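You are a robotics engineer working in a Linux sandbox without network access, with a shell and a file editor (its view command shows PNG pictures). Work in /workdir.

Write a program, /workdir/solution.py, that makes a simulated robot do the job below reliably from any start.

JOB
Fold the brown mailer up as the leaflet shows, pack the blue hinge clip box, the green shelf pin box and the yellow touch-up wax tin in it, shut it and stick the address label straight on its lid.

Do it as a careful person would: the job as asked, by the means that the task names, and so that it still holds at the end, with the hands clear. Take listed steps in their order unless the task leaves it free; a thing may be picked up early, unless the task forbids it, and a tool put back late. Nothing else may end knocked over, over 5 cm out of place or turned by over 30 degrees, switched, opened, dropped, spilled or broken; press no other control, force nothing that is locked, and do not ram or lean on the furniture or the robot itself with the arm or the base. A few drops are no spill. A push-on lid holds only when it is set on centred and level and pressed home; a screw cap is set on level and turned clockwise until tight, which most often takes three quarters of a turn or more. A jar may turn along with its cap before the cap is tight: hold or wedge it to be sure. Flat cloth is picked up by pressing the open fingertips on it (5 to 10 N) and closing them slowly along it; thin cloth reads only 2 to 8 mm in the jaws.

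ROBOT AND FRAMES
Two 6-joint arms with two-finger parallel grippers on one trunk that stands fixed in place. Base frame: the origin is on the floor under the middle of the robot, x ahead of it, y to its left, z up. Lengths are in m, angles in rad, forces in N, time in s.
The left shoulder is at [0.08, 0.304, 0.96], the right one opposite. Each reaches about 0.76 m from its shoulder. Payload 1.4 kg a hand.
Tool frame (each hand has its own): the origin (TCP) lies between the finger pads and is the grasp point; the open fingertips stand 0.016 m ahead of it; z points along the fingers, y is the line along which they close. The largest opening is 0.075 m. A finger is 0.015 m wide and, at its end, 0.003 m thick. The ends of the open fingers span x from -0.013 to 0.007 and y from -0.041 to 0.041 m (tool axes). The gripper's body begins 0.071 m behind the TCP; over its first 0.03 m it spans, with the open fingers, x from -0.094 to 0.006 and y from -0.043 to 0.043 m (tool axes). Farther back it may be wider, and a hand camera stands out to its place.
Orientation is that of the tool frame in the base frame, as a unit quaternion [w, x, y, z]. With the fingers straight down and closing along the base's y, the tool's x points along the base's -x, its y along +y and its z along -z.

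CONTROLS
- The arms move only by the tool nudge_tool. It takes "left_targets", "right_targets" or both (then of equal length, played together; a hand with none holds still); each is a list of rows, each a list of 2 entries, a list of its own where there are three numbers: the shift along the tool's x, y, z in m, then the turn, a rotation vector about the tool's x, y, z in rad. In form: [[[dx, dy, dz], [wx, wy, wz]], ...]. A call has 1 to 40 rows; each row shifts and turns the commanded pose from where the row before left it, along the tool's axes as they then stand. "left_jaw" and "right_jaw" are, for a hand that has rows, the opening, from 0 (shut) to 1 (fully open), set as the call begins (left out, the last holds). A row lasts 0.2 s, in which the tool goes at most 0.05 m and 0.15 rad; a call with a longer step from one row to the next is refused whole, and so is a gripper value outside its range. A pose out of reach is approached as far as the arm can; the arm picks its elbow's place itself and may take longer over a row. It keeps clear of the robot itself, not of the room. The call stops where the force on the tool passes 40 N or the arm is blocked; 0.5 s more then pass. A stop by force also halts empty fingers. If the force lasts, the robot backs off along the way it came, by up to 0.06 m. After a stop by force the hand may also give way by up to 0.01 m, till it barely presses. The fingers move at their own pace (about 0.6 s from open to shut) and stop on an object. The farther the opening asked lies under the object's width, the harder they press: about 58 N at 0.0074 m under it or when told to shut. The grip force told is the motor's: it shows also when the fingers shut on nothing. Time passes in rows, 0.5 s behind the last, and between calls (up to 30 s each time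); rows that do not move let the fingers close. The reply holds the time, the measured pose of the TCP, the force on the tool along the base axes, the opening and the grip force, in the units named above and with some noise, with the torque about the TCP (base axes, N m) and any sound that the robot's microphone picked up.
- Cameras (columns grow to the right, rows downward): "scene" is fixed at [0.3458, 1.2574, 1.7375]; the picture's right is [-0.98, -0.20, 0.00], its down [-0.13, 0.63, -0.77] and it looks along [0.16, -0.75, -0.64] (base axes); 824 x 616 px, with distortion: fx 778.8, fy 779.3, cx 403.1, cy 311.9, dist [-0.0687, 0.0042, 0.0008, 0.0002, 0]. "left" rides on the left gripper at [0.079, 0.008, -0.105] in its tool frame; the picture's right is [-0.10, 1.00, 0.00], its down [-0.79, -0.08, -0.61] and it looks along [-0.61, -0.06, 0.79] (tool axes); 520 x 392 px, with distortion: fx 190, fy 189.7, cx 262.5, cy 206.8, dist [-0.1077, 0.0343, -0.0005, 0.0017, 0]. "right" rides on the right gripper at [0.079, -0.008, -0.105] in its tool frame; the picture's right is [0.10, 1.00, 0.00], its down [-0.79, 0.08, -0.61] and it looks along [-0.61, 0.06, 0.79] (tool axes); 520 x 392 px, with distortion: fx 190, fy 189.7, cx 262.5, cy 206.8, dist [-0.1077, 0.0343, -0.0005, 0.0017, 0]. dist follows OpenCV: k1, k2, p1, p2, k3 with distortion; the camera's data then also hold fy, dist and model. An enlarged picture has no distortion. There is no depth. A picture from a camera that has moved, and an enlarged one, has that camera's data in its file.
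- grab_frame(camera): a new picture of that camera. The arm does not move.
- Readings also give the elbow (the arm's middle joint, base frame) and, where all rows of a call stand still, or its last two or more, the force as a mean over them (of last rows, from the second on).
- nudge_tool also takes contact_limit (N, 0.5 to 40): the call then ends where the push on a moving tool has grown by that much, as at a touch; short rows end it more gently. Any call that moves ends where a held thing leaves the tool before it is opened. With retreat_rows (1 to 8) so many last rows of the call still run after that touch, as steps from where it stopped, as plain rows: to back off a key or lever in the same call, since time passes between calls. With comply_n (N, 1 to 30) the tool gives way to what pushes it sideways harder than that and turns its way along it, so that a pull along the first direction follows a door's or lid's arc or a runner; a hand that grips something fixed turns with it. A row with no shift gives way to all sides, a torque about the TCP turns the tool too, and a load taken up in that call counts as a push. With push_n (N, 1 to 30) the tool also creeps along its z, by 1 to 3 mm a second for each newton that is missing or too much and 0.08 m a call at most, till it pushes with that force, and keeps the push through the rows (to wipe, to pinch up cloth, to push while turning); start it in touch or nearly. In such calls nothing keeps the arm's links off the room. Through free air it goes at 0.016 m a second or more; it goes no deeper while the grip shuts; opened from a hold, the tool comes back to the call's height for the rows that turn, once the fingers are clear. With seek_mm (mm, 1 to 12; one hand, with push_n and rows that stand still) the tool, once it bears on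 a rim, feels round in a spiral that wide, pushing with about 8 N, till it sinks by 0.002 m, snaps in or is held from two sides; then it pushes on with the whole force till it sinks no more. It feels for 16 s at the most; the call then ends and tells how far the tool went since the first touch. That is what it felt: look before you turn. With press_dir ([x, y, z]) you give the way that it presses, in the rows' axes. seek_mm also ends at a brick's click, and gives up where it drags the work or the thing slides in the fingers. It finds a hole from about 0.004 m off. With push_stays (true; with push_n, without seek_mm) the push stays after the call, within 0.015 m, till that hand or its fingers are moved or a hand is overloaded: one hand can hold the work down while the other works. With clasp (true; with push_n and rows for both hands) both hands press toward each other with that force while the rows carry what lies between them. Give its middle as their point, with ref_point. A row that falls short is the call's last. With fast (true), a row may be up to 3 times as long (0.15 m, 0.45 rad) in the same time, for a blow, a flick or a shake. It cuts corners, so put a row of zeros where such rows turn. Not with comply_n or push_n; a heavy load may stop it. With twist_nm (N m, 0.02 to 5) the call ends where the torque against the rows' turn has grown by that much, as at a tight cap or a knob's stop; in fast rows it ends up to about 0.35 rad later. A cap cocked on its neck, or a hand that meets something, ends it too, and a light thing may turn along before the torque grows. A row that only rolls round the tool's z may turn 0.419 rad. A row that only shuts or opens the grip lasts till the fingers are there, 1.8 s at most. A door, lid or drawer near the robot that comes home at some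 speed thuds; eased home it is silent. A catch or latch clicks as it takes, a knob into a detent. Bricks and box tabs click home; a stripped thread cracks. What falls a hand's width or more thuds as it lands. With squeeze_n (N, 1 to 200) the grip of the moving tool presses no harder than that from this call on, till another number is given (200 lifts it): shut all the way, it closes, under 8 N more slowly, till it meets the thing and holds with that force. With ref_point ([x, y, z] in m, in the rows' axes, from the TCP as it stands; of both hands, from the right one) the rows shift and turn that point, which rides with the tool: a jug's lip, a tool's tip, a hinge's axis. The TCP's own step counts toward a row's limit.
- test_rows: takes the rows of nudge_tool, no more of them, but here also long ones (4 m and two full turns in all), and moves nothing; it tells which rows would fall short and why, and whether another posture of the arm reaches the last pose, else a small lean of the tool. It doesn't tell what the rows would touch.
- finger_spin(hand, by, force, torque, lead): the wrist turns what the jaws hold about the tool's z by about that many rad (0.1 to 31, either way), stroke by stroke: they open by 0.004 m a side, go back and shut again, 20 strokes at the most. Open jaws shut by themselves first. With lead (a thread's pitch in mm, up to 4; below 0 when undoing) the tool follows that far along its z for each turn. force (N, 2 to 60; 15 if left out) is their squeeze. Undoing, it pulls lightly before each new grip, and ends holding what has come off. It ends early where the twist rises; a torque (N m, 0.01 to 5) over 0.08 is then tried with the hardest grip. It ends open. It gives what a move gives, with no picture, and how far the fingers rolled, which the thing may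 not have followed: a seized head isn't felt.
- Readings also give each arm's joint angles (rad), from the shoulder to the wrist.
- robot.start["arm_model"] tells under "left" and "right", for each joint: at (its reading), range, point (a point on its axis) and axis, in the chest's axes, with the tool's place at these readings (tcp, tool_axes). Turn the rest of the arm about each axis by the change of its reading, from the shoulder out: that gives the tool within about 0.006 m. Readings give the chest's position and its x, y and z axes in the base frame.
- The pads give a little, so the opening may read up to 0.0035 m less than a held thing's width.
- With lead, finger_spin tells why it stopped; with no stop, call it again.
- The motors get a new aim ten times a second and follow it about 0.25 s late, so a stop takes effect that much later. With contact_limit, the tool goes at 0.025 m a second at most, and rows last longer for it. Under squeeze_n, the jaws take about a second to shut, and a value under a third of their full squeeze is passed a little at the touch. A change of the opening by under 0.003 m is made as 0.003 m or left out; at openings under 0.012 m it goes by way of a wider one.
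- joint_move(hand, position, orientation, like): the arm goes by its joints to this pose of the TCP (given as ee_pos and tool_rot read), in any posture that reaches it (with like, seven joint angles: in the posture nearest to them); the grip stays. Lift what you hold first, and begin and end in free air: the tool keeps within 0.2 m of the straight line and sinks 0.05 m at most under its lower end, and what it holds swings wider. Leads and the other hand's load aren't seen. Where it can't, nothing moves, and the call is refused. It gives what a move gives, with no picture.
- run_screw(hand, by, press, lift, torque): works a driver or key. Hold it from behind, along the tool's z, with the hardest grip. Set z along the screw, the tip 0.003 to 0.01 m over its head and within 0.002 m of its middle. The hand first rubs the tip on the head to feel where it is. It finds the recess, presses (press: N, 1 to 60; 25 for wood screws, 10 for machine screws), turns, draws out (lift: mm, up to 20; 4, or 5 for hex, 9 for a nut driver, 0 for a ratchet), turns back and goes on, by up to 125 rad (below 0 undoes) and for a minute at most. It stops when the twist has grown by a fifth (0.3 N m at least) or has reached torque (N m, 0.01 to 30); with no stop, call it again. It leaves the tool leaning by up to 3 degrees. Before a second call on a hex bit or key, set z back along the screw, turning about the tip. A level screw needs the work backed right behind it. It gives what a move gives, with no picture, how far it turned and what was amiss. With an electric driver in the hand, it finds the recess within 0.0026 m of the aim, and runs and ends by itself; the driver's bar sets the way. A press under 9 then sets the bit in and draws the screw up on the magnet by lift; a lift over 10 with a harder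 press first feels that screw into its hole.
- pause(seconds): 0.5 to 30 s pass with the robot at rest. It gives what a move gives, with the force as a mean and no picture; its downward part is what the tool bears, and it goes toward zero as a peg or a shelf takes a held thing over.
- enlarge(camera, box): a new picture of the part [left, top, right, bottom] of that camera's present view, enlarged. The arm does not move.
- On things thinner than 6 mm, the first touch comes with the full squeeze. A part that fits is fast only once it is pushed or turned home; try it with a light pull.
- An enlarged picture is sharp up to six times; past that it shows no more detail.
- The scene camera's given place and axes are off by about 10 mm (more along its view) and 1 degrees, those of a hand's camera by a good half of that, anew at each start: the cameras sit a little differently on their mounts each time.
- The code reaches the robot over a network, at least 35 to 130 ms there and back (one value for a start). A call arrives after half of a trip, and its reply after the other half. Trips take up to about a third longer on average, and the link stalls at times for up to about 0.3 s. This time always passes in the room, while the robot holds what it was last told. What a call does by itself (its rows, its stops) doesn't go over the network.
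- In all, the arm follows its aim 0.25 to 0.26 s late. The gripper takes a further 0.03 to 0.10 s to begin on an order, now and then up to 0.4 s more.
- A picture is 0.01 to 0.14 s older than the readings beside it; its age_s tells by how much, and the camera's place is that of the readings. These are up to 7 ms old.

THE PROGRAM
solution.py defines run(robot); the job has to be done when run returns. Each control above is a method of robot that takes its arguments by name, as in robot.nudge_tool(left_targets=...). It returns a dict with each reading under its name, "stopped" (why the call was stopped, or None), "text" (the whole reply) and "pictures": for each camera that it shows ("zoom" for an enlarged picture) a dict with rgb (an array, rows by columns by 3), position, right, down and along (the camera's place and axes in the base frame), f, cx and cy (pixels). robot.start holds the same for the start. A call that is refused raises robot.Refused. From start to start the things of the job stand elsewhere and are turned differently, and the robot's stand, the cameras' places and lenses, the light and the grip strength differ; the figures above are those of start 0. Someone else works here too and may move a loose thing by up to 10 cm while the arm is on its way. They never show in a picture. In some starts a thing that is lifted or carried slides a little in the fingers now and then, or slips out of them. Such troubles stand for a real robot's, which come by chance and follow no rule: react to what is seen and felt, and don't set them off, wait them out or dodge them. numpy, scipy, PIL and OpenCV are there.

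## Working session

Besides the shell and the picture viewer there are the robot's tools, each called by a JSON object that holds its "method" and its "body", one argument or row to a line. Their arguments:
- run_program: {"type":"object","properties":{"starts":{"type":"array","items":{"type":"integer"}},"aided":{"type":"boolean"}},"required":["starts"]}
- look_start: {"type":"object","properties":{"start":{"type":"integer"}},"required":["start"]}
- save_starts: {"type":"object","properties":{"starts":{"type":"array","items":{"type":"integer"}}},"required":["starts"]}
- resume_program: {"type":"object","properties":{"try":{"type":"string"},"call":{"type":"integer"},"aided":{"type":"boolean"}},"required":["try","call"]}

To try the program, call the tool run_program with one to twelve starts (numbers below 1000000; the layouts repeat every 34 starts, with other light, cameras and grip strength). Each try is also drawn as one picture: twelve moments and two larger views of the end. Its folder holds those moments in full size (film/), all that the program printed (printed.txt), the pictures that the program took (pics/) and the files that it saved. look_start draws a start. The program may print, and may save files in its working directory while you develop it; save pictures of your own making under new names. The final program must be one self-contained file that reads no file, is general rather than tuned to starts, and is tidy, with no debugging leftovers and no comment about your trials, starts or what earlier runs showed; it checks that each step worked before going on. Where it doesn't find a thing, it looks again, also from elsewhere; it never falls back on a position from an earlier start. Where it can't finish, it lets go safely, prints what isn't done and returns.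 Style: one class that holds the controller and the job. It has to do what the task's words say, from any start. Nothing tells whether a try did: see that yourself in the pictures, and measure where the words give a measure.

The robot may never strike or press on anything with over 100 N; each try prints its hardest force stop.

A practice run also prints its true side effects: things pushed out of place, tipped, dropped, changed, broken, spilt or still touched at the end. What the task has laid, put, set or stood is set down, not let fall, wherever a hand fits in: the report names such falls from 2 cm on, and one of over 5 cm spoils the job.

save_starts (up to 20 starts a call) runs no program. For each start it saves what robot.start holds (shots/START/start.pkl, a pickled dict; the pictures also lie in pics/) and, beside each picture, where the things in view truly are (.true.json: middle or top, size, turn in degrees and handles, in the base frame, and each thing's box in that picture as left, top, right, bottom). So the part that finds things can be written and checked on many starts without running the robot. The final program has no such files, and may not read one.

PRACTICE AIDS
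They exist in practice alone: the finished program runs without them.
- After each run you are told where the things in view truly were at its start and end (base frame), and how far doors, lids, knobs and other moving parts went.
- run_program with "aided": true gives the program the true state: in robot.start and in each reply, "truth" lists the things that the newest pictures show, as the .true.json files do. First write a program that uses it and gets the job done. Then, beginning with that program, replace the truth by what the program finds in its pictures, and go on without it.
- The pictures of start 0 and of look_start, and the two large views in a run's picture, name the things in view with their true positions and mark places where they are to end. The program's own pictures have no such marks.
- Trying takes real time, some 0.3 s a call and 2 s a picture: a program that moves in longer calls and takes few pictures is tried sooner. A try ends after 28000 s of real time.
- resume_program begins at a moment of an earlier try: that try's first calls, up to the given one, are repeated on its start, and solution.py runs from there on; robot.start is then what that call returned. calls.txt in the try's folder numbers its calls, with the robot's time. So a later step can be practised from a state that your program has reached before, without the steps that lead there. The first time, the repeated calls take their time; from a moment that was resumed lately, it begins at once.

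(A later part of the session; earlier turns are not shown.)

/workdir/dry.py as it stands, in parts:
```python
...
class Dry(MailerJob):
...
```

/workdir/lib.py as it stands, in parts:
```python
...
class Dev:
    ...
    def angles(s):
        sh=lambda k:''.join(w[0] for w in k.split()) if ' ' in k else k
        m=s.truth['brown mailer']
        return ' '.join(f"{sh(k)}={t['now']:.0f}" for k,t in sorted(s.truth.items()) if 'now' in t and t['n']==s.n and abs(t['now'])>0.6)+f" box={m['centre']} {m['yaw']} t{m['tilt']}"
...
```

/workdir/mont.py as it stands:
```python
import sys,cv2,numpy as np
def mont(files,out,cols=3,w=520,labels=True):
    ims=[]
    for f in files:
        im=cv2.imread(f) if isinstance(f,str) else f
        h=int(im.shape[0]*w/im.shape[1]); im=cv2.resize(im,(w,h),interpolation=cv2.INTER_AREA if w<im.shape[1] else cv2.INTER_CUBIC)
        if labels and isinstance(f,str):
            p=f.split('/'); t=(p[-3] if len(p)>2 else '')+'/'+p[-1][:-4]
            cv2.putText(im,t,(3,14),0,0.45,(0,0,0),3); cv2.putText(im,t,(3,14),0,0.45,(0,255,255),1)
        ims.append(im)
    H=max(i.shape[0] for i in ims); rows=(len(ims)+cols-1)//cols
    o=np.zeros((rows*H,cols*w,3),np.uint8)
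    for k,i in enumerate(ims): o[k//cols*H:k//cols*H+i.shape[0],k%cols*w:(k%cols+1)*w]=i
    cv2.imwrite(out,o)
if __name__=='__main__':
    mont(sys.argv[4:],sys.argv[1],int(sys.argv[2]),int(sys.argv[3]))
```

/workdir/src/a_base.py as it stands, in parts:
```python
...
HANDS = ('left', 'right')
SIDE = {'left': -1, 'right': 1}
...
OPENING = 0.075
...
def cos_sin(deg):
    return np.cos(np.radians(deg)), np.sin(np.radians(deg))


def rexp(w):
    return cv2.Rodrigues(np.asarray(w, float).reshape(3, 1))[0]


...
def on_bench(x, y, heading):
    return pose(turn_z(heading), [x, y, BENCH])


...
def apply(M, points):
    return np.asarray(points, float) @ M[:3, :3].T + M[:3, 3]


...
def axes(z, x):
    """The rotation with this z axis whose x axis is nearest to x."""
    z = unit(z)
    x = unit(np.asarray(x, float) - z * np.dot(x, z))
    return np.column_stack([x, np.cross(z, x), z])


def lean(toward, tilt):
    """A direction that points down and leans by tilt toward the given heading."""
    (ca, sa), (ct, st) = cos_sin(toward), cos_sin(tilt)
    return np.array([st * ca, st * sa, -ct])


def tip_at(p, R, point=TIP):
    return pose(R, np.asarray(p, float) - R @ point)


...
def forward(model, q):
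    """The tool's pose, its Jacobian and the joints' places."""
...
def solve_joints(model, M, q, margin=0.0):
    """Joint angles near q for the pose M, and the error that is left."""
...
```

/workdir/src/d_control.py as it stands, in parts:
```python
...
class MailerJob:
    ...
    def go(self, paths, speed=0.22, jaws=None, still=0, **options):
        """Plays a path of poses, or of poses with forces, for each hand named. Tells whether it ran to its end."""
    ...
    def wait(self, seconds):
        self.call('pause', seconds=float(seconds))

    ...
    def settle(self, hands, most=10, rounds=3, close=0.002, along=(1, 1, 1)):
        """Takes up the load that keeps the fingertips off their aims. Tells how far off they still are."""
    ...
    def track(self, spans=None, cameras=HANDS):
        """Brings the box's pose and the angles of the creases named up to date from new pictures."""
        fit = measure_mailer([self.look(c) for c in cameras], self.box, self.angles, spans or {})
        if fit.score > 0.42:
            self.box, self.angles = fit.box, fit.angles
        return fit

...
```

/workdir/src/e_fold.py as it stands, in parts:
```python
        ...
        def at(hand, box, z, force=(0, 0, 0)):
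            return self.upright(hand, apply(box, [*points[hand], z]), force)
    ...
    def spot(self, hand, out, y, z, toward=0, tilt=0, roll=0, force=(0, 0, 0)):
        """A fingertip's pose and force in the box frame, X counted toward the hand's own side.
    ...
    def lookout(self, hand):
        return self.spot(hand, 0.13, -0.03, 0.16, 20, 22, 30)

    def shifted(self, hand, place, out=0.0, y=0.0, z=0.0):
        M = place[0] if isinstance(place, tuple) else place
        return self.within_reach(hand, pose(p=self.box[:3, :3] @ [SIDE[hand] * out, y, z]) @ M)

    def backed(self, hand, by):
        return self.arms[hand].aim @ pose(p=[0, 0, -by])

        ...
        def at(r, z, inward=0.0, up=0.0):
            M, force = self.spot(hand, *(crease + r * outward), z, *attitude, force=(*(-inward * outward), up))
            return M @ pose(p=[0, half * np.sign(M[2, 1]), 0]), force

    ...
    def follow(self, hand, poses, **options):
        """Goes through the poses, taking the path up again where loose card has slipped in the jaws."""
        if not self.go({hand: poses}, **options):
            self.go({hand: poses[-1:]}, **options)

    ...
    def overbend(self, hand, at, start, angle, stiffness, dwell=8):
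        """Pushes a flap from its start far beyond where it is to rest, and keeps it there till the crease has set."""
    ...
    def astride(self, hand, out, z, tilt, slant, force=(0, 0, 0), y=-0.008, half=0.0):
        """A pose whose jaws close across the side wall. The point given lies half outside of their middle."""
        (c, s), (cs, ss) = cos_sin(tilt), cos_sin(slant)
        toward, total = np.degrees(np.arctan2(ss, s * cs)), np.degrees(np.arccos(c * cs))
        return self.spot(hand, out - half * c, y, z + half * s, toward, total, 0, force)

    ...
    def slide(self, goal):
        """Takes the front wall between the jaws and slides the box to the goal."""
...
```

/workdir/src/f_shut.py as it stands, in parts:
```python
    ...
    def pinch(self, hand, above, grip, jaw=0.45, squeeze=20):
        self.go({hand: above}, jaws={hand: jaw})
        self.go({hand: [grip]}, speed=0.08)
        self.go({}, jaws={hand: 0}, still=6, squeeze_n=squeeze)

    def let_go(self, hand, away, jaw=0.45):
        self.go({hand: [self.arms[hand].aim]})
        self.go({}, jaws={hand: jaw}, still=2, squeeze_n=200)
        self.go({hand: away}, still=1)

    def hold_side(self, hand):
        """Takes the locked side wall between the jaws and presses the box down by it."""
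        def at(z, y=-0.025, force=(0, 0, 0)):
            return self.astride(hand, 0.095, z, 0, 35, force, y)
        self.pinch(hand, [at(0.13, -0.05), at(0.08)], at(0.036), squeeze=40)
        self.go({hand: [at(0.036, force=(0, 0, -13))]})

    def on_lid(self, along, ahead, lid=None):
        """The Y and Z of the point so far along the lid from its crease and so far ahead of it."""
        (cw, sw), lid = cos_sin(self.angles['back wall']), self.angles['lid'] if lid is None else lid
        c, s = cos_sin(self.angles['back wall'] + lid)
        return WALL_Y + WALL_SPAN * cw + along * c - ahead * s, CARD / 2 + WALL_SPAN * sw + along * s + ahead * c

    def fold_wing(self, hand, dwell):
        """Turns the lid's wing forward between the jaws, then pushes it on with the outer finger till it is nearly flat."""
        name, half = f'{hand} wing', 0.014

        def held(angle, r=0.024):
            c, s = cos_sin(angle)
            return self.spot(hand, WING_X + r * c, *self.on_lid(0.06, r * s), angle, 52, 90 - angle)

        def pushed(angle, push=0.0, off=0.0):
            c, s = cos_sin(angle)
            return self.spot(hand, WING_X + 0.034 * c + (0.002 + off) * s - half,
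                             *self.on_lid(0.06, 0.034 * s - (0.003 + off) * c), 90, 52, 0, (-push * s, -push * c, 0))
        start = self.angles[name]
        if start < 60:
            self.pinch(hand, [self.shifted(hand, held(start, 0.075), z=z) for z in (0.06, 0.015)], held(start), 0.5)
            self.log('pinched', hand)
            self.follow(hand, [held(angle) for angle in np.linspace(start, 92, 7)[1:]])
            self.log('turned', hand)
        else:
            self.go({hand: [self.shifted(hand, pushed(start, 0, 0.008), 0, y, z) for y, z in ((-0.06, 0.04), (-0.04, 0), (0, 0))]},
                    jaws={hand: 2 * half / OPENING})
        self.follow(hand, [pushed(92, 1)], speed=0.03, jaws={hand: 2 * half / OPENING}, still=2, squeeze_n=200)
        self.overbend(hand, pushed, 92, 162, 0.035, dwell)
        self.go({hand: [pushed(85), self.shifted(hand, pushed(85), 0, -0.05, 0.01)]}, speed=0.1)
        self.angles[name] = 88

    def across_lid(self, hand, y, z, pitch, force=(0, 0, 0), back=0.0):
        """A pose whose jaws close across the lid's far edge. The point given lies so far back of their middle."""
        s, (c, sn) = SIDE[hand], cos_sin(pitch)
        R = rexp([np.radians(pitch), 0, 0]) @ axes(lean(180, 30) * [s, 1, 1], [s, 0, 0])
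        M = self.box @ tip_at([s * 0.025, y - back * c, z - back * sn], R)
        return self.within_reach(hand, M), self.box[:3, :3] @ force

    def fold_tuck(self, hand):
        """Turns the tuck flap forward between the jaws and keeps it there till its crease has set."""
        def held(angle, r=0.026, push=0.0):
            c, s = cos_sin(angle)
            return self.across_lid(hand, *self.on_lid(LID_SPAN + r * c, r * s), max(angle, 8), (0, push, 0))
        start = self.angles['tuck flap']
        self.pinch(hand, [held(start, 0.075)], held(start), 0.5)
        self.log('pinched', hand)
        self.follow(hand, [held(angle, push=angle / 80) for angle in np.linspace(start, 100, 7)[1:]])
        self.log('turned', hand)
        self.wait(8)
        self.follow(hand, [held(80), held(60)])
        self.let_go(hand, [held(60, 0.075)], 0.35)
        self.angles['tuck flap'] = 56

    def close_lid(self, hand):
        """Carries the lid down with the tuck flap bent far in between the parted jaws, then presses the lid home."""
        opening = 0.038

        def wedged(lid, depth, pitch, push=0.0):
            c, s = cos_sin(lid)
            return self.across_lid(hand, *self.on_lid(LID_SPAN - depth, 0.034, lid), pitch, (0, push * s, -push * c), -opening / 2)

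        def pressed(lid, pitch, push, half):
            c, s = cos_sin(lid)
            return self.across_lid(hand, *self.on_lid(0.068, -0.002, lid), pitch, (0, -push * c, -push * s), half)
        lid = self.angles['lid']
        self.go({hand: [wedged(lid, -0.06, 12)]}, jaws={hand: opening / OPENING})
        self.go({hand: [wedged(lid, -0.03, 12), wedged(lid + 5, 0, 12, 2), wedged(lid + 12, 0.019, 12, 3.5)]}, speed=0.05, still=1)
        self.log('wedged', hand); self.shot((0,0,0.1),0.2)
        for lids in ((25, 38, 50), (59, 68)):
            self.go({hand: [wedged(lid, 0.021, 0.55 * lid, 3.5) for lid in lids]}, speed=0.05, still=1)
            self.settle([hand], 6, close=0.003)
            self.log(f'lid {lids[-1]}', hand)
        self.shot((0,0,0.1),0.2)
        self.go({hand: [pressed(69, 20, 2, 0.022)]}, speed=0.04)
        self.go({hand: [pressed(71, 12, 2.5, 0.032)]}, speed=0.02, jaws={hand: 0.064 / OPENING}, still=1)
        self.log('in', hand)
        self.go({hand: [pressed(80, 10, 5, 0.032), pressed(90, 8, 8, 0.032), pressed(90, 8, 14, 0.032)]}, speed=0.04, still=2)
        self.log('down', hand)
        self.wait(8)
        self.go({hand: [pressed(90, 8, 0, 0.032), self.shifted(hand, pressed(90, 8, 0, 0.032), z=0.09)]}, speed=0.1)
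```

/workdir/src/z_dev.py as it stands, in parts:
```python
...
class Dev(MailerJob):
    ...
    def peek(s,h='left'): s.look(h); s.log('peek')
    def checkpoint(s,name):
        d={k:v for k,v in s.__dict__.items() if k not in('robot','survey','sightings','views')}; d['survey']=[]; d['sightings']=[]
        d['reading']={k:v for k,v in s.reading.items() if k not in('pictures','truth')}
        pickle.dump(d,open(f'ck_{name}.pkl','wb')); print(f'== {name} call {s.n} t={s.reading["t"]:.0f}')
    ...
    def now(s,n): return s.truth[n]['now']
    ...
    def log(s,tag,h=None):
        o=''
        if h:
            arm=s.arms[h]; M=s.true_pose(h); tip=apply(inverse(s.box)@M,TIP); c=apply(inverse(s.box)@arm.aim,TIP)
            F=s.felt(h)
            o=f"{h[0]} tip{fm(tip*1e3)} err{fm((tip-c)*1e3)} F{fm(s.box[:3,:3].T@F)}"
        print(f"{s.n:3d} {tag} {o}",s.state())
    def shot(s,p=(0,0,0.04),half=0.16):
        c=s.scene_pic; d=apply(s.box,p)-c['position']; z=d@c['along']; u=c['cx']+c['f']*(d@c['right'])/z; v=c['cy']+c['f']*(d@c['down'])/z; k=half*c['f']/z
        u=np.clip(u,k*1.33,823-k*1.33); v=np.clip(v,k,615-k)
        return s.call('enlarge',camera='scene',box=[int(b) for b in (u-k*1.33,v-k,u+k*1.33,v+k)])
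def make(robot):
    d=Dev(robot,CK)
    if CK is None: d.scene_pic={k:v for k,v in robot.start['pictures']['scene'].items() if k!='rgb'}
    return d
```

```bash
cd /workdir && cat > t2.py <<'E'
exec(open('/workdir/dry.py').read())
for b in((0.387,0.1,-80),(0.44,0.1,-90),(0.44,0.1,-80),(0.44,0.1,-70),(0.44,0.0,-90),(0.44,0.2,-70),(0.47,0.1,-80)):
  D=Dry(*b,{'back wall':89}); o=[]
  for hand in HANDS:
    for slant in (30,45,60):
        s=SIDE[hand]; m=D.arms[hand].model; q=m.at.copy(); ok=[]
        for pitch in range(0,131,5):
            c,sn=cos_sin(pitch); y,z=D.on_lid(LID_SPAN+0.026*c,0.026*sn)
            M=D.box@tip_at([s*0.025,y,z],rexp([np.radians(pitch),0,0])@axes(lean(180,slant)*[s,1,1],[s,0,0]))
            q,e=solve_joints(m,M,q,0.04); W=forward(m,q)[2]
            bd=min(np.hypot(max(p[0]-0.12,0),max(p[2]-0.836,0))-r for p,r in((W[3],0.098),(W[4],0.104),(apply(M,[0.087,0,-0.118]),0.06),(apply(M,[-0.09,0,-0.08]),0.1)))
            if e<1e-3 and bd>0.015 and q[2]>0.6: ok.append(pitch)
        o.append(f'{hand[0]}{slant}:{min(ok) if ok else None}-{max(ok) if ok else None}'+('' if not ok or len(ok)==(max(ok)-min(ok))//5+1 else '*'))
  print(b,*o)
E
python3 t2.py
```

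```text
(0.387, 0.1, -80) l30:0-75 l45:0-75 l60:0-70 r30:None-None r45:0-85 r60:0-85
(0.44, 0.1, -90) l30:0-80 l45:0-80 l60:0-80 r30:None-None r45:0-90 r60:0-90
(0.44, 0.1, -80) l30:0-80 l45:0-80 l60:0-75 r30:None-None r45:10-90 r60:0-90
(0.44, 0.1, -70) l30:0-80 l45:0-75 l60:0-75 r30:None-None r45:None-None r60:15-95
(0.44, 0.0, -90) l30:0-85 l45:0-80 l60:0-80 r30:0-85 r45:0-80 r60:0-80
(0.44, 0.2, -70) l30:0-75 l45:0-75 l60:0-75 r30:35-100 r45:None-None r60:None-None
(0.47, 0.1, -80) l30:0-80 l45:0-80 l60:0-80 r30:20-95 r45:None-None r60:None-None
```

```bash
cd /workdir && python3 - <<'E'
p='src/f_shut.py'; s=open(p).read()
a=s.index("    def fold_tuck"); b=s.index("    def close_lid")
s=s[:a]+'''    def fold_tuck(self, hand):
        """Turns the tuck flap forward between the jaws, then pushes it on with the upper finger."""
        half = 0.014

        def held(angle, r=0.026, push=0.0):
            c, s = cos_sin(angle)
            return self.across_lid(hand, *self.on_lid(LID_SPAN + r * c, r * s), max(angle, 8), (0, push, 0))

        def pushed(angle, push=0.0, off=0.0):
            c, s = cos_sin(angle)
            return self.across_lid(hand, *self.on_lid(LID_SPAN + 0.032 * c + (0.002 + off) * s, 0.032 * s - (0.002 + off) * c),
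                                   68, (0, 0.35 * push, -push), half)
        start = self.angles['tuck flap']
        self.pinch(hand, [held(start, 0.075)], held(start), 0.5)
        self.log('pinched', hand)
        self.follow(hand, [held(angle, push=angle / 70) for angle in np.linspace(start, 70, 6)[1:]])
        self.log('turned', hand)
        self.follow(hand, [pushed(72, 2)], speed=0.03, jaws={hand: 2 * half / OPENING}, still=2, squeeze_n=200)
        self.overbend(hand, pushed, 72, 128, 0.07, 3)
        self.go({hand: [pushed(60), self.shifted(hand, pushed(60), 0.02, -0.04, 0.02)]}, speed=0.1)
        self.angles['tuck flap'] = 62

'''+s[b:]
s=s.replace("return self.astride(hand, 0.095, z, 0, 35, force, y)","return self.astride(hand, 0.095, z, 0, 38, force, y)").replace("def at(z, y=-0.025,","def at(z, y=-0.02,")
open(p,'w').write(s)
E
cat > e2.py <<'E'
def run(robot):
    d=make(robot)
    d.slide(on_bench(0.44,0.02,-88)); d.log('slid'); d.checkpoint('far')
    d.hold_side('right'); d.log('hold','right'); d.fold_wing('left',4); d.go({'left':[d.lookout('left')]},still=1); d.peek('left')
    d.let_go('right',[d.backed('right',0.06),d.lookout('right')])
    d.hold_side('left'); d.log('hold','left'); d.fold_wing('right',4); d.go({'right':[d.lookout('right')]},still=1); d.peek('right'); d.shot((0,0,0.1),0.2)
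    h='right'; d.go({h:[d.spot(h,0.1,-0.03,0.24,45,35,50)]}); d.fold_tuck(h); d.go({'right':[d.lookout('right')]},still=1); d.peek('right')
    d.let_go('left',[d.backed('left',0.06),d.lookout('left')]); d.peek('left'); d.shot((0,0,0.1),0.2)
    d.checkpoint('flaps')
E
./mk e2.py 65 sides
```

```text
resume 065_start32 call 323
```

{"method": "resume_program", "body": {
  "try": "065_start32",
  "call": 323,
  "aided": true
}}

```text
start 32: the program ran to its end; ended at 735 s after 75 calls; force stops 0; side effects: none; picture: runs/066_start32/film.png
truly, at the start (base frame, m): brown mailer middle [0.418, -0.009, 0.741], turned -96.0 degrees; blue hinge clip box middle [0.505, 0.387, 0.749], turned 174.0 degrees; brown mailer inside top [0.422, -0.01, 0.743], turned -96.0 degrees; green shelf pin box middle [0.487, 0.286, 0.748], turned 15.0 degrees; yellow touch-up wax tin middle [0.572, 0.26, 0.748], turned -102.0 degrees; address label middle [0.525, -0.321, 0.815], turned -111.0 degrees; brown mailer left front ear middle [0.347, 0.118, 0.741], turned to -0.0 degrees (shut 90.0, open 0.0); brown mailer left inner wall middle [0.438, 0.183, 0.741], turned to 0.0 degrees (shut 90.0, open 0.0); brown mailer left wall top middle [0.434, 0.151, 0.741], turned to 0.0 degrees (shut 90.0, open 0.0); brown mailer right inner wall middle [0.399, -0.202, 0.741], turned to 0.0 degrees (shut 90.0, open 0.0); brown mailer left outer wall middle [0.431, 0.118, 0.741], turned to -0.0 degrees (shut 90.0, open 0.0); label feeder middle [0.565, -0.336, 0.777], turned -111.0 degrees; brown mailer right wall top middle [0.403, -0.17, 0.741], turned to 0.0 degrees (shut 90.0, open 0.0); brown mailer right front ear middle [0.323, -0.12, 0.741], turned to -0.0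 degrees (shut 90.0, open 0.0); brown mailer front wall middle [0.334, -0.001, 0.741], turned to 0.0 degrees (shut 90.0, open 0.0); brown mailer left back ear middle [0.513, 0.101, 0.741], turned to 0.0 degrees (shut 90.0, open 0.0)
truly, at the end (base frame, m): brown mailer middle [0.41, 0.061, 0.741], turned -84.0 degrees; blue hinge clip box middle [0.505, 0.387, 0.749], turned 174.0 degrees; brown mailer inside top [0.414, 0.062, 0.743], turned -84.0 degrees; green shelf pin box middle [0.448, 0.25, 0.748], turned -6.0 degrees; yellow touch-up wax tin middle [0.572, 0.26, 0.748], turned -102.0 degrees; address label middle [0.525, -0.32, 0.815], turned -111.0 degrees; brown mailer right lid wing middle [0.446, -0.021, 0.852], turned to 93.1 degrees (shut 90.0, open 0.0); brown mailer left lid wing middle [0.428, 0.154, 0.852], turned to 81.5 degrees (shut 90.0, open 0.0); brown mailer right wall top middle [0.42, -0.033, 0.801], turned to 80.0 degrees (shut 90.0, open 0.0); brown mailer left wall top middle [0.4, 0.156, 0.801], turned to 79.9 degrees (shut 90.0, open 0.0); brown mailer tuck flap middle [0.436, 0.064, 0.928], turned to 31.2 degrees (shut 90.0, open 0.0); brown mailer right outer wall middle [0.42, -0.036, 0.771], turned to 89.6 degrees (shut 90.0, open 0.0); brown mailer right inner wall middle [0.42, -0.029, 0.773], turned to 99.2 degrees (shut 90.0, open 0.0); brown mailer left outer wall middle [0.4, 0.159, 0.771], turned to 89.6 degrees (shut 90.0, open 0.0); brown mailer left inner wall middle [0.401, 0.152, 0.773], turned to 99.3 degrees (shut 90.0, open 0.0); brown mailer lid middle [0.458, 0.066, 0.854], turned to 5.4 degrees (shut 90.0, open 0.0)
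truly, parts that move: brown mailer left front ear turns from 90 (shut) to 0 (open) degrees: -0 at the start, -0 to 89.5 on the way, 89.5 at the end; brown mailer left inner wall turns from 90 (shut) to 0 (open) degrees: 0 at the start, 0 to 99.6 on the way, 99.3 at the end; brown mailer left wall top turns from 90 (shut) to 0 (open) degrees: 0 at the start, 0 to 80.9 on the way, 79.9 at the end; brown mailer right inner wall turns from 90 (shut) to 0 (open) degrees: 0 at the start, 0 to 110.9 on the way, 99.2 at the end; brown mailer left outer wall turns from 90 (shut) to 0 (open) degrees: -0 at the start, -0 to 90.4 on the way, 89.6 at the end; brown mailer right wall top turns from 90 (shut) to 0 (open) degrees: 0 at the start, 0 to 81.1 on the way, 80 at the end; brown mailer right front ear turns from 90 (shut) to 0 (open) degrees: -0 at the start, -0 to 94 on the way, 89.5 at the end; brown mailer front wall turns from 90 (shut) to 0 (open) degrees: 0 at the start, 0 to 90.3 on the way, 90.2 at the end
   !! 327 left hand out of reach, approached as far as the arm can: row 5 (row 5: the arm would meet the other arm; short by 0.011 m and 0.017 rad)
   !! 328 left hand out of reach, approached as far as the arm can: row 1 (row 1: the arm would meet the other arm; short by 0.018 m and 0.035 rad)
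328 slid l tip[-86 -93 35] err[0 0 0] F[0 0 -1] fw=90 dbox[-48 -32 5]
332 track 0.73 n621  |  dbox[-5 -2 1]
332 slid   dbox[-5 -2 1]
== far call 332 t=620
336 hold r tip[92 -22 34] err[-3 -2 -2] F[1 0 -12]  dbox[-3 -2 1]
339 pinched l tip[-104 57 117] err[7 -1 -4] F[-1 1 0] lw=-0 dbox[-4 -1 -0]
340 turned l tip[-85 35 117] err[1 1 -4] F[-1 -3 3] lw=91 dbox[-4 -1 -0]
342 push 115 l tip[-69 30 119] err[-9 5 -2] F[2 -3 3] lw=96 dbox[-3 -1 -0] tilt1
343 push 139 l tip[-56 40 120] err[-8 7 -1] F[2 -1 1] lw=126 lid=-3 dbox[-3 -0 -0] tilt1
344 push 162 l tip[-41 50 120] err[0 6 -0] F[1 0 2] lw=154 lid=-6 dbox[-3 1 -0] tilt1
347 settled l tip[-42 44 116] err[-1 -1 -4] F[-1 -3 5] lw=146 dbox[-3 1 -1]
348 dwelt l tip[-42 44 116] err[-0 -1 -4] F[-1 -3 5]  dbox[-3 1 -1]
352 peek  lw=84 lid=-1 dbox[-3 1 -1]
359 hold l tip[-87 -16 34] err[8 4 -2] F[-1 -2 -9]  dbox[1 0 -0]
362 pinched r tip[111 56 115] err[-0 -2 -5] F[0 -0 0]  dbox[1 0 -0]
363 turned r tip[91 34 118] err[5 0 -3] F[-0 -1 2] rw=91 dbox[2 0 -1] tilt1
365 push 115 r tip[74 28 120] err[13 3 -1] F[-3 1 -1] rw=100 dbox[1 0 -1] tilt1
366 push 139 r tip[62 38 121] err[13 5 0] F[-3 1 1] lid=-3 rw=129 dbox[1 0 -0] tilt1
367 push 162 r tip[48 49 121] err[7 5 1] F[-1 1 1] lid=-6 rw=156 dbox[1 0 -0]
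370 settled r tip[39 46 123] err[-2 2 2] F[-0 -1 2]  dbox[1 1 -0]
371 dwelt r tip[38 46 123] err[-3 2 2] F[-0 -1 2]  dbox[1 1 -0]
375 peek  lid=-1 rw=93 dbox[1 1 -0]
380 pinched r tip[26 58 189] err[1 -0 -5] F[-1 1 -3] lid=1 tf=6 dbox[1 1 -0]
381 turned r tip[30 38 178] err[5 4 1] F[1 -2 2] tf=67 dbox[1 1 -0]
383 push 91 r tip[26 27 168] err[1 6 11] F[-0 -0 -2] lid=8 tf=52 dbox[1 1 -0]
384 push 109 r tip[27 29 159] err[2 7 12] F[-0 -0 -3] bw=91 lid=11 tf=54 dbox[1 1 -0]
385 push 128 r tip[24 35 155] err[-1 8 18] F[0 -0 -4] lid=12 dbox[1 1 -0]
388 settled r tip[20 31 151] err[-5 5 14] F[2 -5 -7] lid=16 tf=49 dbox[1 1 -0]
389 dwelt r tip[20 31 151] err[-5 5 13] F[2 -4 -7]  dbox[0 1 -0]
393 peek  lw=82 lid=5 tf=31 dbox[1 1 -0]
397 peek   dbox[1 1 -0]
== flaps call 398 t=735
```

```bash
cd /workdir && python3 - <<'E'
p='src/f_shut.py'; s=open(p).read()
a=s.index("    def fold_tuck"); b=s.index("    def close_lid")
s=s[:a]+'''    def fold_tuck(self, hand):
        """Turns the tuck flap forward between the jaws, then pushes it on with the upper finger."""
        half, lean = 0.012, 14

        def held(angle, lid, r=0.034, push=0.0):
            c, s = cos_sin(angle)
            return self.across_lid(hand, *self.on_lid(LID_SPAN + r * c, r * s, lid), max(angle + lid, 8), (0, push, 0))

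        def pushed(angle, push=0.0):
            c, s = cos_sin(angle)
            return self.across_lid(hand, *self.on_lid(LID_SPAN + 0.038 * c + 0.002 * s, 0.038 * s - 0.002 * c, lean),
                                   np.interp(angle, (60, 90), (72, 55)), (0, np.interp(angle, (60, 120), (0.1, 0.55)) * push, -push), half)
        start, lid = self.angles['tuck flap'], self.angles['lid']
        self.pinch(hand, [held(start, lid, 0.075)], held(start, lid), 0.5, 30)
        self.log('pinched', hand)
        self.follow(hand, [held(angle, 0, push=angle / 70) for angle in np.linspace(start, 75, 6)[1:]])
        self.log('turned', hand)
        self.wait(7)
        self.follow(hand, [held(60, lean, 0.038)], speed=0.04, still=1)
        self.log('leant', hand)
        self.follow(hand, [pushed(61, 1.5)], speed=0.02, jaws={hand: 2 * half / OPENING}, still=1, squeeze_n=200)
        self.log('opened', hand)
        for angles in ((70, 80, 90), (100, 110, 120), (130,)):
            self.go({hand: [pushed(angle, np.interp(angle, (60, 80, 130), (1.5, 3, 4))) for angle in angles]}, speed=0.04, still=1)
            self.log(f'push {angles[-1]}', hand)
        self.wait(4)
        self.go({hand: [pushed(100, 2), pushed(65), self.shifted(hand, pushed(60), 0.02, -0.04, 0.02)]}, speed=0.1)
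        self.angles.update({'tuck flap': 68, 'lid': 4})

'''+s[b:]
open(p,'w').write(s)
E
cat > e2.py <<'E'
def run(robot):
    d=make(robot); d.angles.update({'tuck flap':31,'lid':5,'left wing':82,'right wing':93})
    d.hold_side('left')
    h='right'; d.go({h:[d.spot(h,0.1,-0.03,0.24,45,35,50)]}); d.fold_tuck(h); d.go({'right':[d.lookout('right')]},still=1); d.peek('right')
    d.let_go('left',[d.backed('left',0.06),d.spot('left',0.25,-0.01,0.16,20,22,30)]); d.peek('left'); d.shot((0,0,0.1),0.2)
    d.angles.update({k:d.now(k) for k in ('lid','tuck flap')}); d.track()
    d.checkpoint('flaps')
    d.go({h:[d.spot(h,0.1,-0.03,0.24,45,35,50)]}); d.close_lid(h); d.go({'right':[d.lookout('right')]},still=1); d.peek('right'); d.shot((0,0,0.1),0.2); d.wait(10); d.peek('right')
E
./mk e2.py 66 flaps
```

```text
resume 066_start32 call 398
```

{"method": "resume_program", "body": {
  "try": "066_start32",
  "call": 398,
  "aided": true
}}

```text
start 32: the program ran to its end; ended at 830 s after 49 calls; force stops 0; side effects: sp box flap is still touched; picture: runs/067_start32/film.png
truly, at the start (base frame, m): brown mailer middle [0.418, -0.009, 0.741], turned -96.0 degrees; blue hinge clip box middle [0.505, 0.387, 0.749], turned 174.0 degrees; brown mailer inside top [0.422, -0.01, 0.743], turned -96.0 degrees; green shelf pin box middle [0.487, 0.286, 0.748], turned 15.0 degrees; yellow touch-up wax tin middle [0.572, 0.26, 0.748], turned -102.0 degrees; address label middle [0.525, -0.321, 0.815], turned -111.0 degrees; brown mailer left front ear middle [0.347, 0.118, 0.741], turned to -0.0 degrees (shut 90.0, open 0.0); brown mailer left inner wall middle [0.438, 0.183, 0.741], turned to 0.0 degrees (shut 90.0, open 0.0); brown mailer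 left wall top middle [0.434, 0.151, 0.741], turned to 0.0 degrees (shut 90.0, open 0.0); brown mailer right inner wall middle [0.399, -0.202, 0.741], turned to 0.0 degrees (shut 90.0, open 0.0); brown mailer left outer wall middle [0.431, 0.118, 0.741], turned to -0.0 degrees (shut 90.0, open 0.0); label feeder middle [0.565, -0.336, 0.777], turned -111.0 degrees; brown mailer right wall top middle [0.403, -0.17, 0.741], turned to 0.0 degrees (shut 90.0, open 0.0); brown mailer right front ear middle [0.323, -0.12, 0.741], turned to -0.0 degrees (shut 90.0, open 0.0); brown mailer front wall middle [0.334, -0.001, 0.741], turned to 0.0 degrees (shut 90.0, open 0.0); brown mailer left back ear middle [0.513, 0.101, 0.741], turned to 0.0 degrees (shut 90.0, open 0.0)
truly, at the end (base frame, m): brown mailer middle [0.384, -0.021, 0.756], turned -133.0 degrees; blue hinge clip box middle [0.505, 0.387, 0.749], turned 174.0 degrees; brown mailer inside top [0.387, -0.024, 0.756], turned -133.0 degrees; green shelf pin box middle [0.448, 0.25, 0.748], turned -6.0 degrees; yellow touch-up wax tin middle [0.572, 0.26, 0.748], turned -102.0 degrees; address label middle [0.525, -0.32, 0.815], turned -111.0 degrees; brown mailer tuck flap middle [0.412, -0.048, 0.91], turned to 77.2 degrees (shut 90.0, open 0.0); brown mailer lid middle [0.433, -0.067, 0.852], turned to 19.0 degrees (shut 90.0, open 0.0); brown mailer right lid wing middle [0.359, -0.115, 0.851], turned to 92.9 degrees (shut 90.0, open 0.0); brown mailer right wall top middle [0.33, -0.102, 0.814], turned to 80.0 degrees (shut 90.0, open 0.0); brown mailer left lid wing middle [0.478, 0.013, 0.852], turned to 84.0 degrees (shut 90.0, open 0.0); brown mailer right inner wall middle [0.328, -0.094, 0.786],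 turned to 99.2 degrees (shut 90.0, open 0.0); brown mailer right outer wall middle [0.322, -0.099, 0.785], turned to 89.6 degrees (shut 90.0, open 0.0); brown mailer front wall middle [0.35, 0.01, 0.799], turned to 90.2 degrees (shut 90.0, open 0.0); brown mailer back wall middle [0.429, -0.064, 0.77], turned to 89.2 degrees (shut 90.0, open 0.0); brown mailer left wall top middle [0.46, 0.038, 0.813], turned to 87.4 degrees (shut 90.0, open 0.0)
truly, parts that move: brown mailer left front ear turns from 90 (shut) to 0 (open) degrees: -0 at the start, -0 to -0 on the way, -0 at the end; brown mailer left inner wall turns from 90 (shut) to 0 (open) degrees: 0 at the start, 0 to 100.6 on the way, 100.4 at the end; brown mailer left wall top turns from 90 (shut) to 0 (open) degrees: 0 at the start, 0 to 88.6 on the way, 87.4 at the end; brown mailer right inner wall turns from 90 (shut) to 0 (open) degrees: 0 at the start, 0 to 99.4 on the way, 99.2 at the end; brown mailer left outer wall turns from 90 (shut) to 0 (open) degrees: -0 at the start, -0 to 90.4 on the way, 89.6 at the end; brown mailer right wall top turns from 90 (shut) to 0 (open) degrees: 0 at the start, 0 to 81.1 on the way, 80 at the end; brown mailer right front ear turns from 90 (shut) to 0 (open) degrees: -0 at the start, -0 to 89.5 on the way, 89.5 at the end; brown mailer front wall turns from 90 (shut) to 0 (open) degrees: 0 at the start, 0 to 90.3 on the way, 90.2 at the end
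406 pinched r tip[25 32 194] err[0 2 -2] F[-0 1 -0] liw=100 tf=30 dbox[1 1 -0]
407 turned r tip[27 29 180] err[2 3 2] F[1 -1 2] bw=88 lid=2 tf=73 dbox[1 1 -0]
409 leant r tip[26 -1 177] err[1 3 1] F[1 -2 1] bw=91 lid=14 tf=58 dbox[1 1 -0]
410 opened r tip[25 -5 171] err[-0 2 5] F[1 -2 -1] tf=56 dbox[1 1 -0]
411 push 90 r tip[24 -3 166] err[-1 9 17] F[1 -1 -3] tf=65 dbox[1 1 -0]
412 push 120 r tip[23 13 160] err[-2 17 29] F[-0 -0 -5] lid=4 tf=93 dbox[1 1 -0]
413 push 130 r tip[23 19 158] err[-2 18 32] F[-1 1 -7] bw=89 tf=100 dbox[1 1 -0]
417 peek  tf=57 dbox[1 1 -0]
421 peek  lwt=79 dbox[1 1 -0]
424 track 0.77 n506  |  dbox[-3 3 1]
== flaps call 424 t=784
427 wedged r tip[26 20 146] err[1 2 6] F[-1 2 -7] lid=14 tf=119 dbox[-4 3 1]
432 lid 50 r tip[17 -12 108] err[-8 2 8] F[-1 -1 -6] bw=91 lid=27 tf=137 dbox[-8 -24 1]
436 lid 68 r tip[12 -10 94] err[-13 12 20] F[-1 -1 -6] lw=84 lid=30 tf=142 dbox[-12 -35 1]
439 in r tip[15 -21 97] err[-10 17 18] F[-1 -1 -6] lwt=87 lid=14 tf=91 dbox[-11 -40 3]
440 down r tip[12 4 90] err[-13 47 30] F[-2 -2 -17] lw=88 lid=45 dbox[-10 -34 3] tilt27
444 peek  bw=89 lw=84 lid=19 tf=77 dbox[77 -31 -48] tilt15
447 peek   dbox[77 -31 -48] tilt15
```

```bash
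cd /workdir && ls runs/067_start32/*.png | xargs -n1 basename | tr '\n' ' '; python3 mont.py v/a.png 2 640 runs/067_start32/p*_scene.png
```

```text
film.png p417_right.png p421_left.png p422_scene.png p423_left.png p424_right.png p428_scene.png p437_scene.png p444_right.png p445_scene.png p447_right.png 
```

View /workdir/v/a.png

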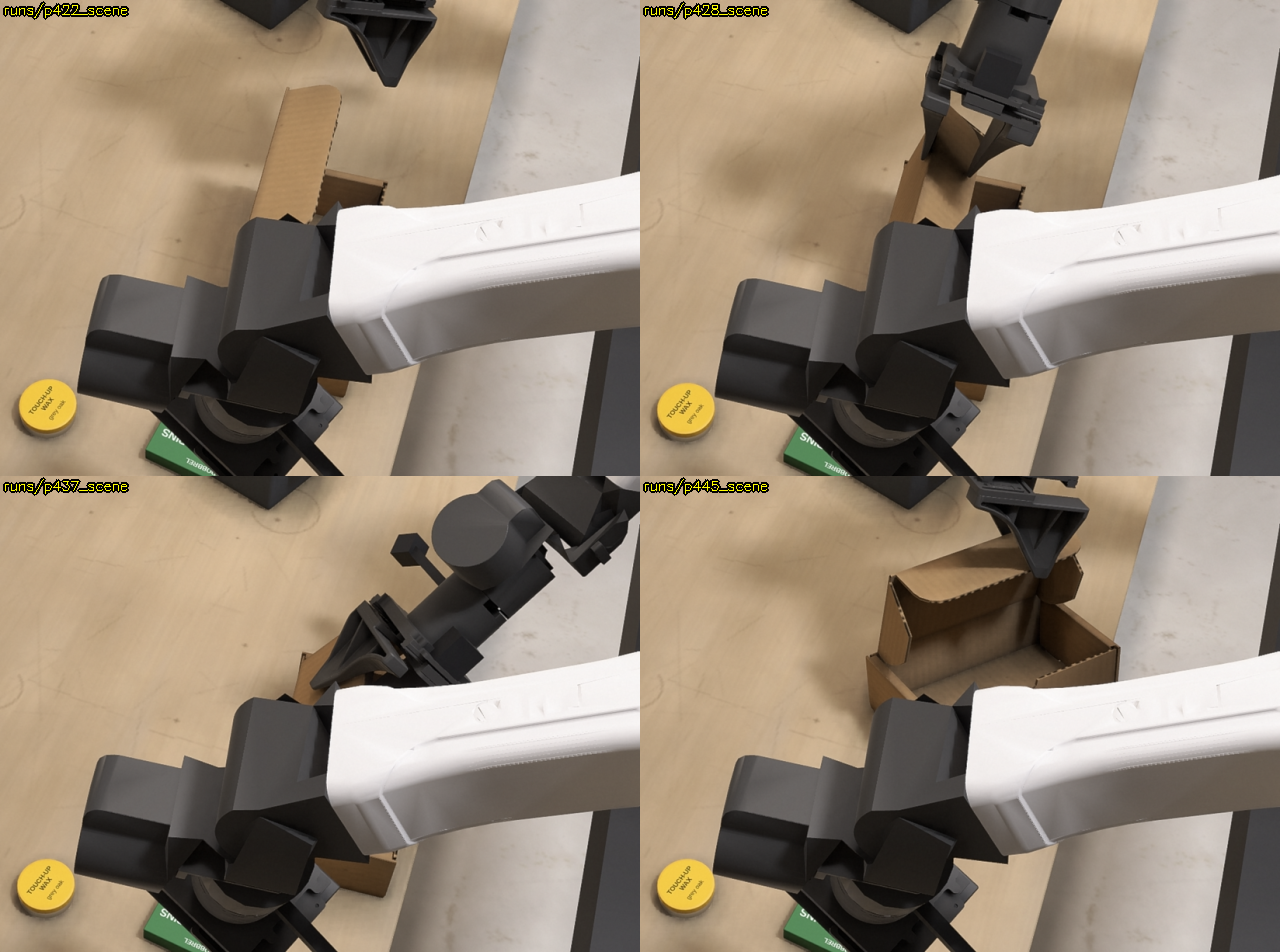

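```bash
cd /workdir && python3 - <<'E'
p='src/f_shut.py'; s=open(p).read()
s=s.replace("*self.on_lid(0.06, 0.034 * s - (0.003 + off) * c), 90, 52, 0, (-push * s, -push * c, 0))","*self.on_lid(0.06, 0.034 * s - (0.002 + off) * c, np.interp(angle, (100, 150), (0, -6))),\n                             90, 52, 0, (-push * s, -push * c, 0))")
s=s.replace("self.overbend(hand, pushed, 92, 162, 0.035, dwell)","self.overbend(hand, pushed, 92, 157, 0.05, dwell)")
s=s.replace("np.interp(angle, (60, 80, 130), (1.5, 3, 4))","np.interp(angle, (60, 80, 115), (2, 5, 7.5))").replace("((70, 80, 90), (100, 110, 120), (130,))","((70, 80, 90), (100, 110, 115))")
s=s.replace("wedged(lid + 5, 0, 12, 2), wedged(lid + 12, 0.019, 12, 3.5)]","wedged(lid + 5, 0, 12, 3), wedged(lid + 12, 0.017, 12, 5.5)]")
s=s.replace("""        for lids in ((25, 38, 50), (59, 68)):
            self.go({hand: [wedged(lid, 0.021, 0.55 * lid, 3.5) for lid in lids]}, speed=0.05, still=1)
            self.settle([hand], 6, close=0.003)
""","""        for lids in ((24, 32), (41, 50), (59, 68)):
            self.go({hand: [wedged(lid, 0.018, 0.55 * lid, 5.5, 1.8) for lid in lids]}, speed=0.05, still=1)
            self.log('moved', hand)
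            self.settle([hand], 7, close=0.003)
""")
s=s.replace("def wedged(lid, depth, pitch, push=0.0):","def wedged(lid, depth, pitch, push=0.0, turn=0.0):").replace("pitch, (0, push * s, -push * c), -opening / 2)","pitch,\n                                   (0, push * s - turn * c, -push * c - turn * s), -opening / 2)")
open(p,'w').write(s)
E
cat > e2.py <<'E'
def run(robot):
    d=make(robot)
    d.hold_side('right'); d.fold_wing('left',6); d.go({'left':[d.lookout('left')]},still=1); d.peek('left')
    d.let_go('right',[d.backed('right',0.06),d.lookout('right')]); d.track()
    d.hold_side('left'); d.fold_wing('right',6); d.go({'right':[d.lookout('right')]},still=1); d.peek('right'); d.angles.update({k:d.now(k) for k in ('lid','left wing','right wing')}); d.track(cameras=['right'])
    h='right'; d.go({h:[d.spot(h,0.1,-0.03,0.24,45,35,50)]}); d.fold_tuck(h); d.go({'right':[d.lookout('right')]},still=1); d.peek('right')
    d.let_go('left',[d.backed('left',0.06),d.spot('left',0.25,-0.01,0.16,20,22,30)]); d.peek('left')
    d.angles.update({k:d.now(k) for k in ('lid','tuck flap')}); d.track()
    d.checkpoint('flaps')
    d.go({h:[d.spot(h,0.1,-0.03,0.24,45,35,50)]}); d.close_lid(h); d.go({'right':[d.lookout('right')]},still=1); d.peek('right'); d.shot((0,0,0.1),0.2); d.wait(10); d.peek('right')
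E
./mk e2.py 66 far
```

```text
resume 066_start32 call 332
```

{"method": "resume_program", "body": {
  "try": "066_start32",
  "call": 332,
  "aided": true
}}

```text
start 32: the program ran to its end; ended at 791 s after 89 calls; force stops 0; side effects: none; picture: runs/068_start32/film.png
truly, at the start (base frame, m): brown mailer middle [0.418, -0.009, 0.741], turned -96.0 degrees; blue hinge clip box middle [0.505, 0.387, 0.749], turned 174.0 degrees; brown mailer inside top [0.422, -0.01, 0.743], turned -96.0 degrees; green shelf pin box middle [0.487, 0.286, 0.748], turned 15.0 degrees; yellow touch-up wax tin middle [0.572, 0.26, 0.748], turned -102.0 degrees; address label middle [0.525, -0.321, 0.815], turned -111.0 degrees; brown mailer left front ear middle [0.347, 0.118, 0.741], turned to -0.0 degrees (shut 90.0, open 0.0); brown mailer left inner wall middle [0.438, 0.183, 0.741], turned to 0.0 degrees (shut 90.0, open 0.0); brown mailer left wall top middle [0.434, 0.151, 0.741], turned to 0.0 degrees (shut 90.0, open 0.0); brown mailer right inner wall middle [0.399, -0.202, 0.741], turned to 0.0 degrees (shut 90.0, open 0.0); brown mailer left outer wall middle [0.431, 0.118, 0.741], turned to -0.0 degrees (shut 90.0, open 0.0); label feeder middle [0.565, -0.336, 0.777], turned -111.0 degrees; brown mailer right wall top middle [0.403, -0.17, 0.741], turned to 0.0 degrees (shut 90.0, open 0.0); brown mailer right front ear middle [0.323, -0.12, 0.741], turned to -0.0 degrees (shut 90.0, open 0.0); brown mailer front wall middle [0.334, -0.001, 0.741], turned to 0.0 degrees (shut 90.0, open 0.0); brown mailer left back ear middle [0.513, 0.101, 0.741], turned to 0.0 degrees (shut 90.0, open 0.0)
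truly, at the end (base frame, m): brown mailer middle [0.395, 0.061, 0.741], turned -87.0 degrees; blue hinge clip box middle [0.505, 0.387, 0.749], turned 174.0 degrees; brown mailer inside top [0.399, 0.061, 0.743], turned -87.0 degrees; green shelf pin box middle [0.448, 0.25, 0.748], turned -6.0 degrees; yellow touch-up wax tin middle [0.572, 0.26, 0.748], turned -102.0 degrees; address label middle [0.525, -0.32, 0.815], turned -111.0 degrees; brown mailer right wall top middle [0.4, -0.034, 0.801], turned to 80.2 degrees (shut 90.0, open 0.0); brown mailer right lid wing middle [0.397, -0.025, 0.785], turned to 93.0 degrees (shut 90.0, open 0.0); brown mailer right outer wall middle [0.4, -0.038, 0.771], turned to 89.6 degrees (shut 90.0, open 0.0); brown mailer right inner wall middle [0.4, -0.031, 0.773], turned to 99.0 degrees (shut 90.0, open 0.0); brown mailer lid middle [0.396, 0.061, 0.807], turned to 82.3 degrees (shut 90.0, open 0.0); brown mailer tuck flap middle [0.342, 0.058, 0.787], turned to 96.3 degrees (shut 90.0, open 0.0); brown mailer left wall top middle [0.39, 0.156, 0.801], turned to 79.7 degrees (shut 90.0, open 0.0); brown mailer front wall middle [0.339, 0.058, 0.771], turned to 89.4 degrees (shut 90.0, open 0.0); brown mailer left lid wing middle [0.388, 0.148, 0.785], turned to 89.0 degrees (shut 90.0, open 0.0); brown mailer left outer wall middle [0.39, 0.159, 0.771], turned to 89.6 degrees (shut 90.0, open 0.0)
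truly, parts that move: brown mailer left front ear turns from 90 (shut) to 0 (open) degrees: -0 at the start, -0 to -0 on the way, -0 at the end; brown mailer left inner wall turns from 90 (shut) to 0 (open) degrees: 0 at the start, 0 to 99.7 on the way, 99.5 at the end; brown mailer left wall top turns from 90 (shut) to 0 (open) degrees: 0 at the start, 0 to 80.7 on the way, 79.7 at the end; brown mailer right inner wall turns from 90 (shut) to 0 (open) degrees: 0 at the start, 0 to 99.4 on the way, 99 at the end; brown mailer left outer wall turns from 90 (shut) to 0 (open) degrees: -0 at the start, -0 to 90.4 on the way, 89.6 at the end; brown mailer right wall top turns from 90 (shut) to 0 (open) degrees: 0 at the start, 0 to 81.2 on the way, 80.2 at the end; brown mailer right front ear turns from 90 (shut) to 0 (open) degrees: -0 at the start, -0 to 89.5 on the way, 89.5 at the end; brown mailer front wall turns from 90 (shut) to 0 (open) degrees: 0 at the start, 0 to 90.3 on the way, 89.4 at the end
 4 -2] F[2 -1 1] lw=97 dbox[-4 -1 -0] tilt1
343 push 135 l tip[-56 42 121] err[-6 5 -1] F[2 -0 1] lw=129 lid=-4 dbox[-3 -0 -0] tilt1
344 push 157 l tip[-36 57 126] err[7 9 4] F[0 0 2] bw=88 lw=166 lid=-7 dbox[-3 -0 -0]
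347 settled l tip[-45 49 118] err[-2 -0 -4] F[-1 -4 6] lw=150 lid=-5 dbox[-3 1 -0]
348 dwelt l tip[-45 48 118] err[-2 -1 -4] F[-1 -3 5]  dbox[-3 1 -0]
352 peek  lw=89 lid=-2 dbox[-3 1 -0]
357 track 0.74 n636  |  dbox[-3 -1 1]
364 pinched r tip[111 54 115] err[0 -3 -5] F[0 -0 0] bw=89 dbox[1 -2 -0]
365 turned r tip[91 32 117] err[5 -1 -4] F[-0 -1 2] rw=91 dbox[1 -2 -0]
367 push 114 r tip[74 28 120] err[13 1 -2] F[-3 1 0] rw=98 dbox[1 -2 -0] tilt1
368 push 135 r tip[60 40 122] err[10 3 -1] F[-3 2 -0] lid=-4 rw=135 dbox[0 -2 -0] tilt1
369 push 157 r tip[42 57 128] err[-1 8 6] F[-1 2 1] bw=88 lid=-6 rw=168 dbox[1 -1 -0]
372 settled r tip[41 49 122] err[-1 0 1] F[-0 0 1] rw=161 dbox[1 -1 -0]
373 dwelt r tip[42 49 122] err[-1 -0 -0] F[-0 0 1]  dbox[1 -1 -0]
377 peek  lid=-1 rw=93 dbox[1 -1 -0]
378 track 0.72 n270  |  dbox[-5 -0 0]
382 pinched r tip[27 60 199] err[2 -3 -3] F[-1 1 -2] tf=7 dbox[-5 -0 0]
383 turned r tip[29 30 180] err[4 4 3] F[1 -2 2] lw=88 tf=75 dbox[-5 -0 0] tilt1
385 leant r tip[30 2 178] err[5 6 1] F[1 -4 2] bw=91 lid=12 tf=60 dbox[-5 -0 0]
386 opened r tip[27 -4 173] err[2 4 7] F[0 -1 -1] lid=8 dbox[-5 -0 0]
387 push 90 r tip[27 -3 165] err[2 9 17] F[-1 2 -6] lid=6 tf=79 dbox[-5 -0 0]
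388 push 115 r tip[26 9 158] err[1 14 25] F[-1 2 -8] lid=1 tf=97 dbox[-5 -0 0]
392 peek  tf=56 dbox[-5 -0 0]
396 peek   dbox[-5 -0 0]
398 track 0.76 n528  |  dbox[-3 2 0]
== flaps call 398 t=745
401 wedged r tip[28 24 146] err[3 0 -0] F[-1 2 -7] lid=10 tf=122 dbox[-3 2 0]
403 moved r tip[28 8 128] err[3 9 2] F[-1 1 -7] lid=24 tf=129 dbox[-3 2 0]
405 lid 32 r tip[27 1 125] err[2 2 -0] F[-1 -1 -6] lid=27 dbox[-4 -2 0]
   !! 406 stopped in row 5 (right hand): the held thing left the tool; the commanded pose is now the measured one
406 moved r tip[28 -5 109] err[0 0 0] F[0 -0 0] lid=38 tf=134 dbox[-5 -0 0]
406 lid 50 r tip[28 -5 109] err[0 0 0] F[0 -0 0]  dbox[-5 -0 0]
407 moved r tip[28 -3 93] err[3 21 17] F[-0 1 -3] lid=47 tf=139 dbox[-5 2 0]
410 lid 68 r tip[27 -32 65] err[2 -8 -11] F[-1 -1 -4] lid=79 tf=129 dbox[-5 -9 0]
413 in r tip[28 -40 76] err[3 -2 -3] F[0 -1 -1] lid=72 tf=103 dbox[-5 -11 -2]
414 down r tip[28 -44 60] err[3 -1 0] F[-1 -0 -14] lw=89 lid=91 tf=88 dbox[-3 -12 -2]
418 peek  lid=82 tf=96 dbox[-4 -12 -2]
421 peek   dbox[-4 -12 -2]
```

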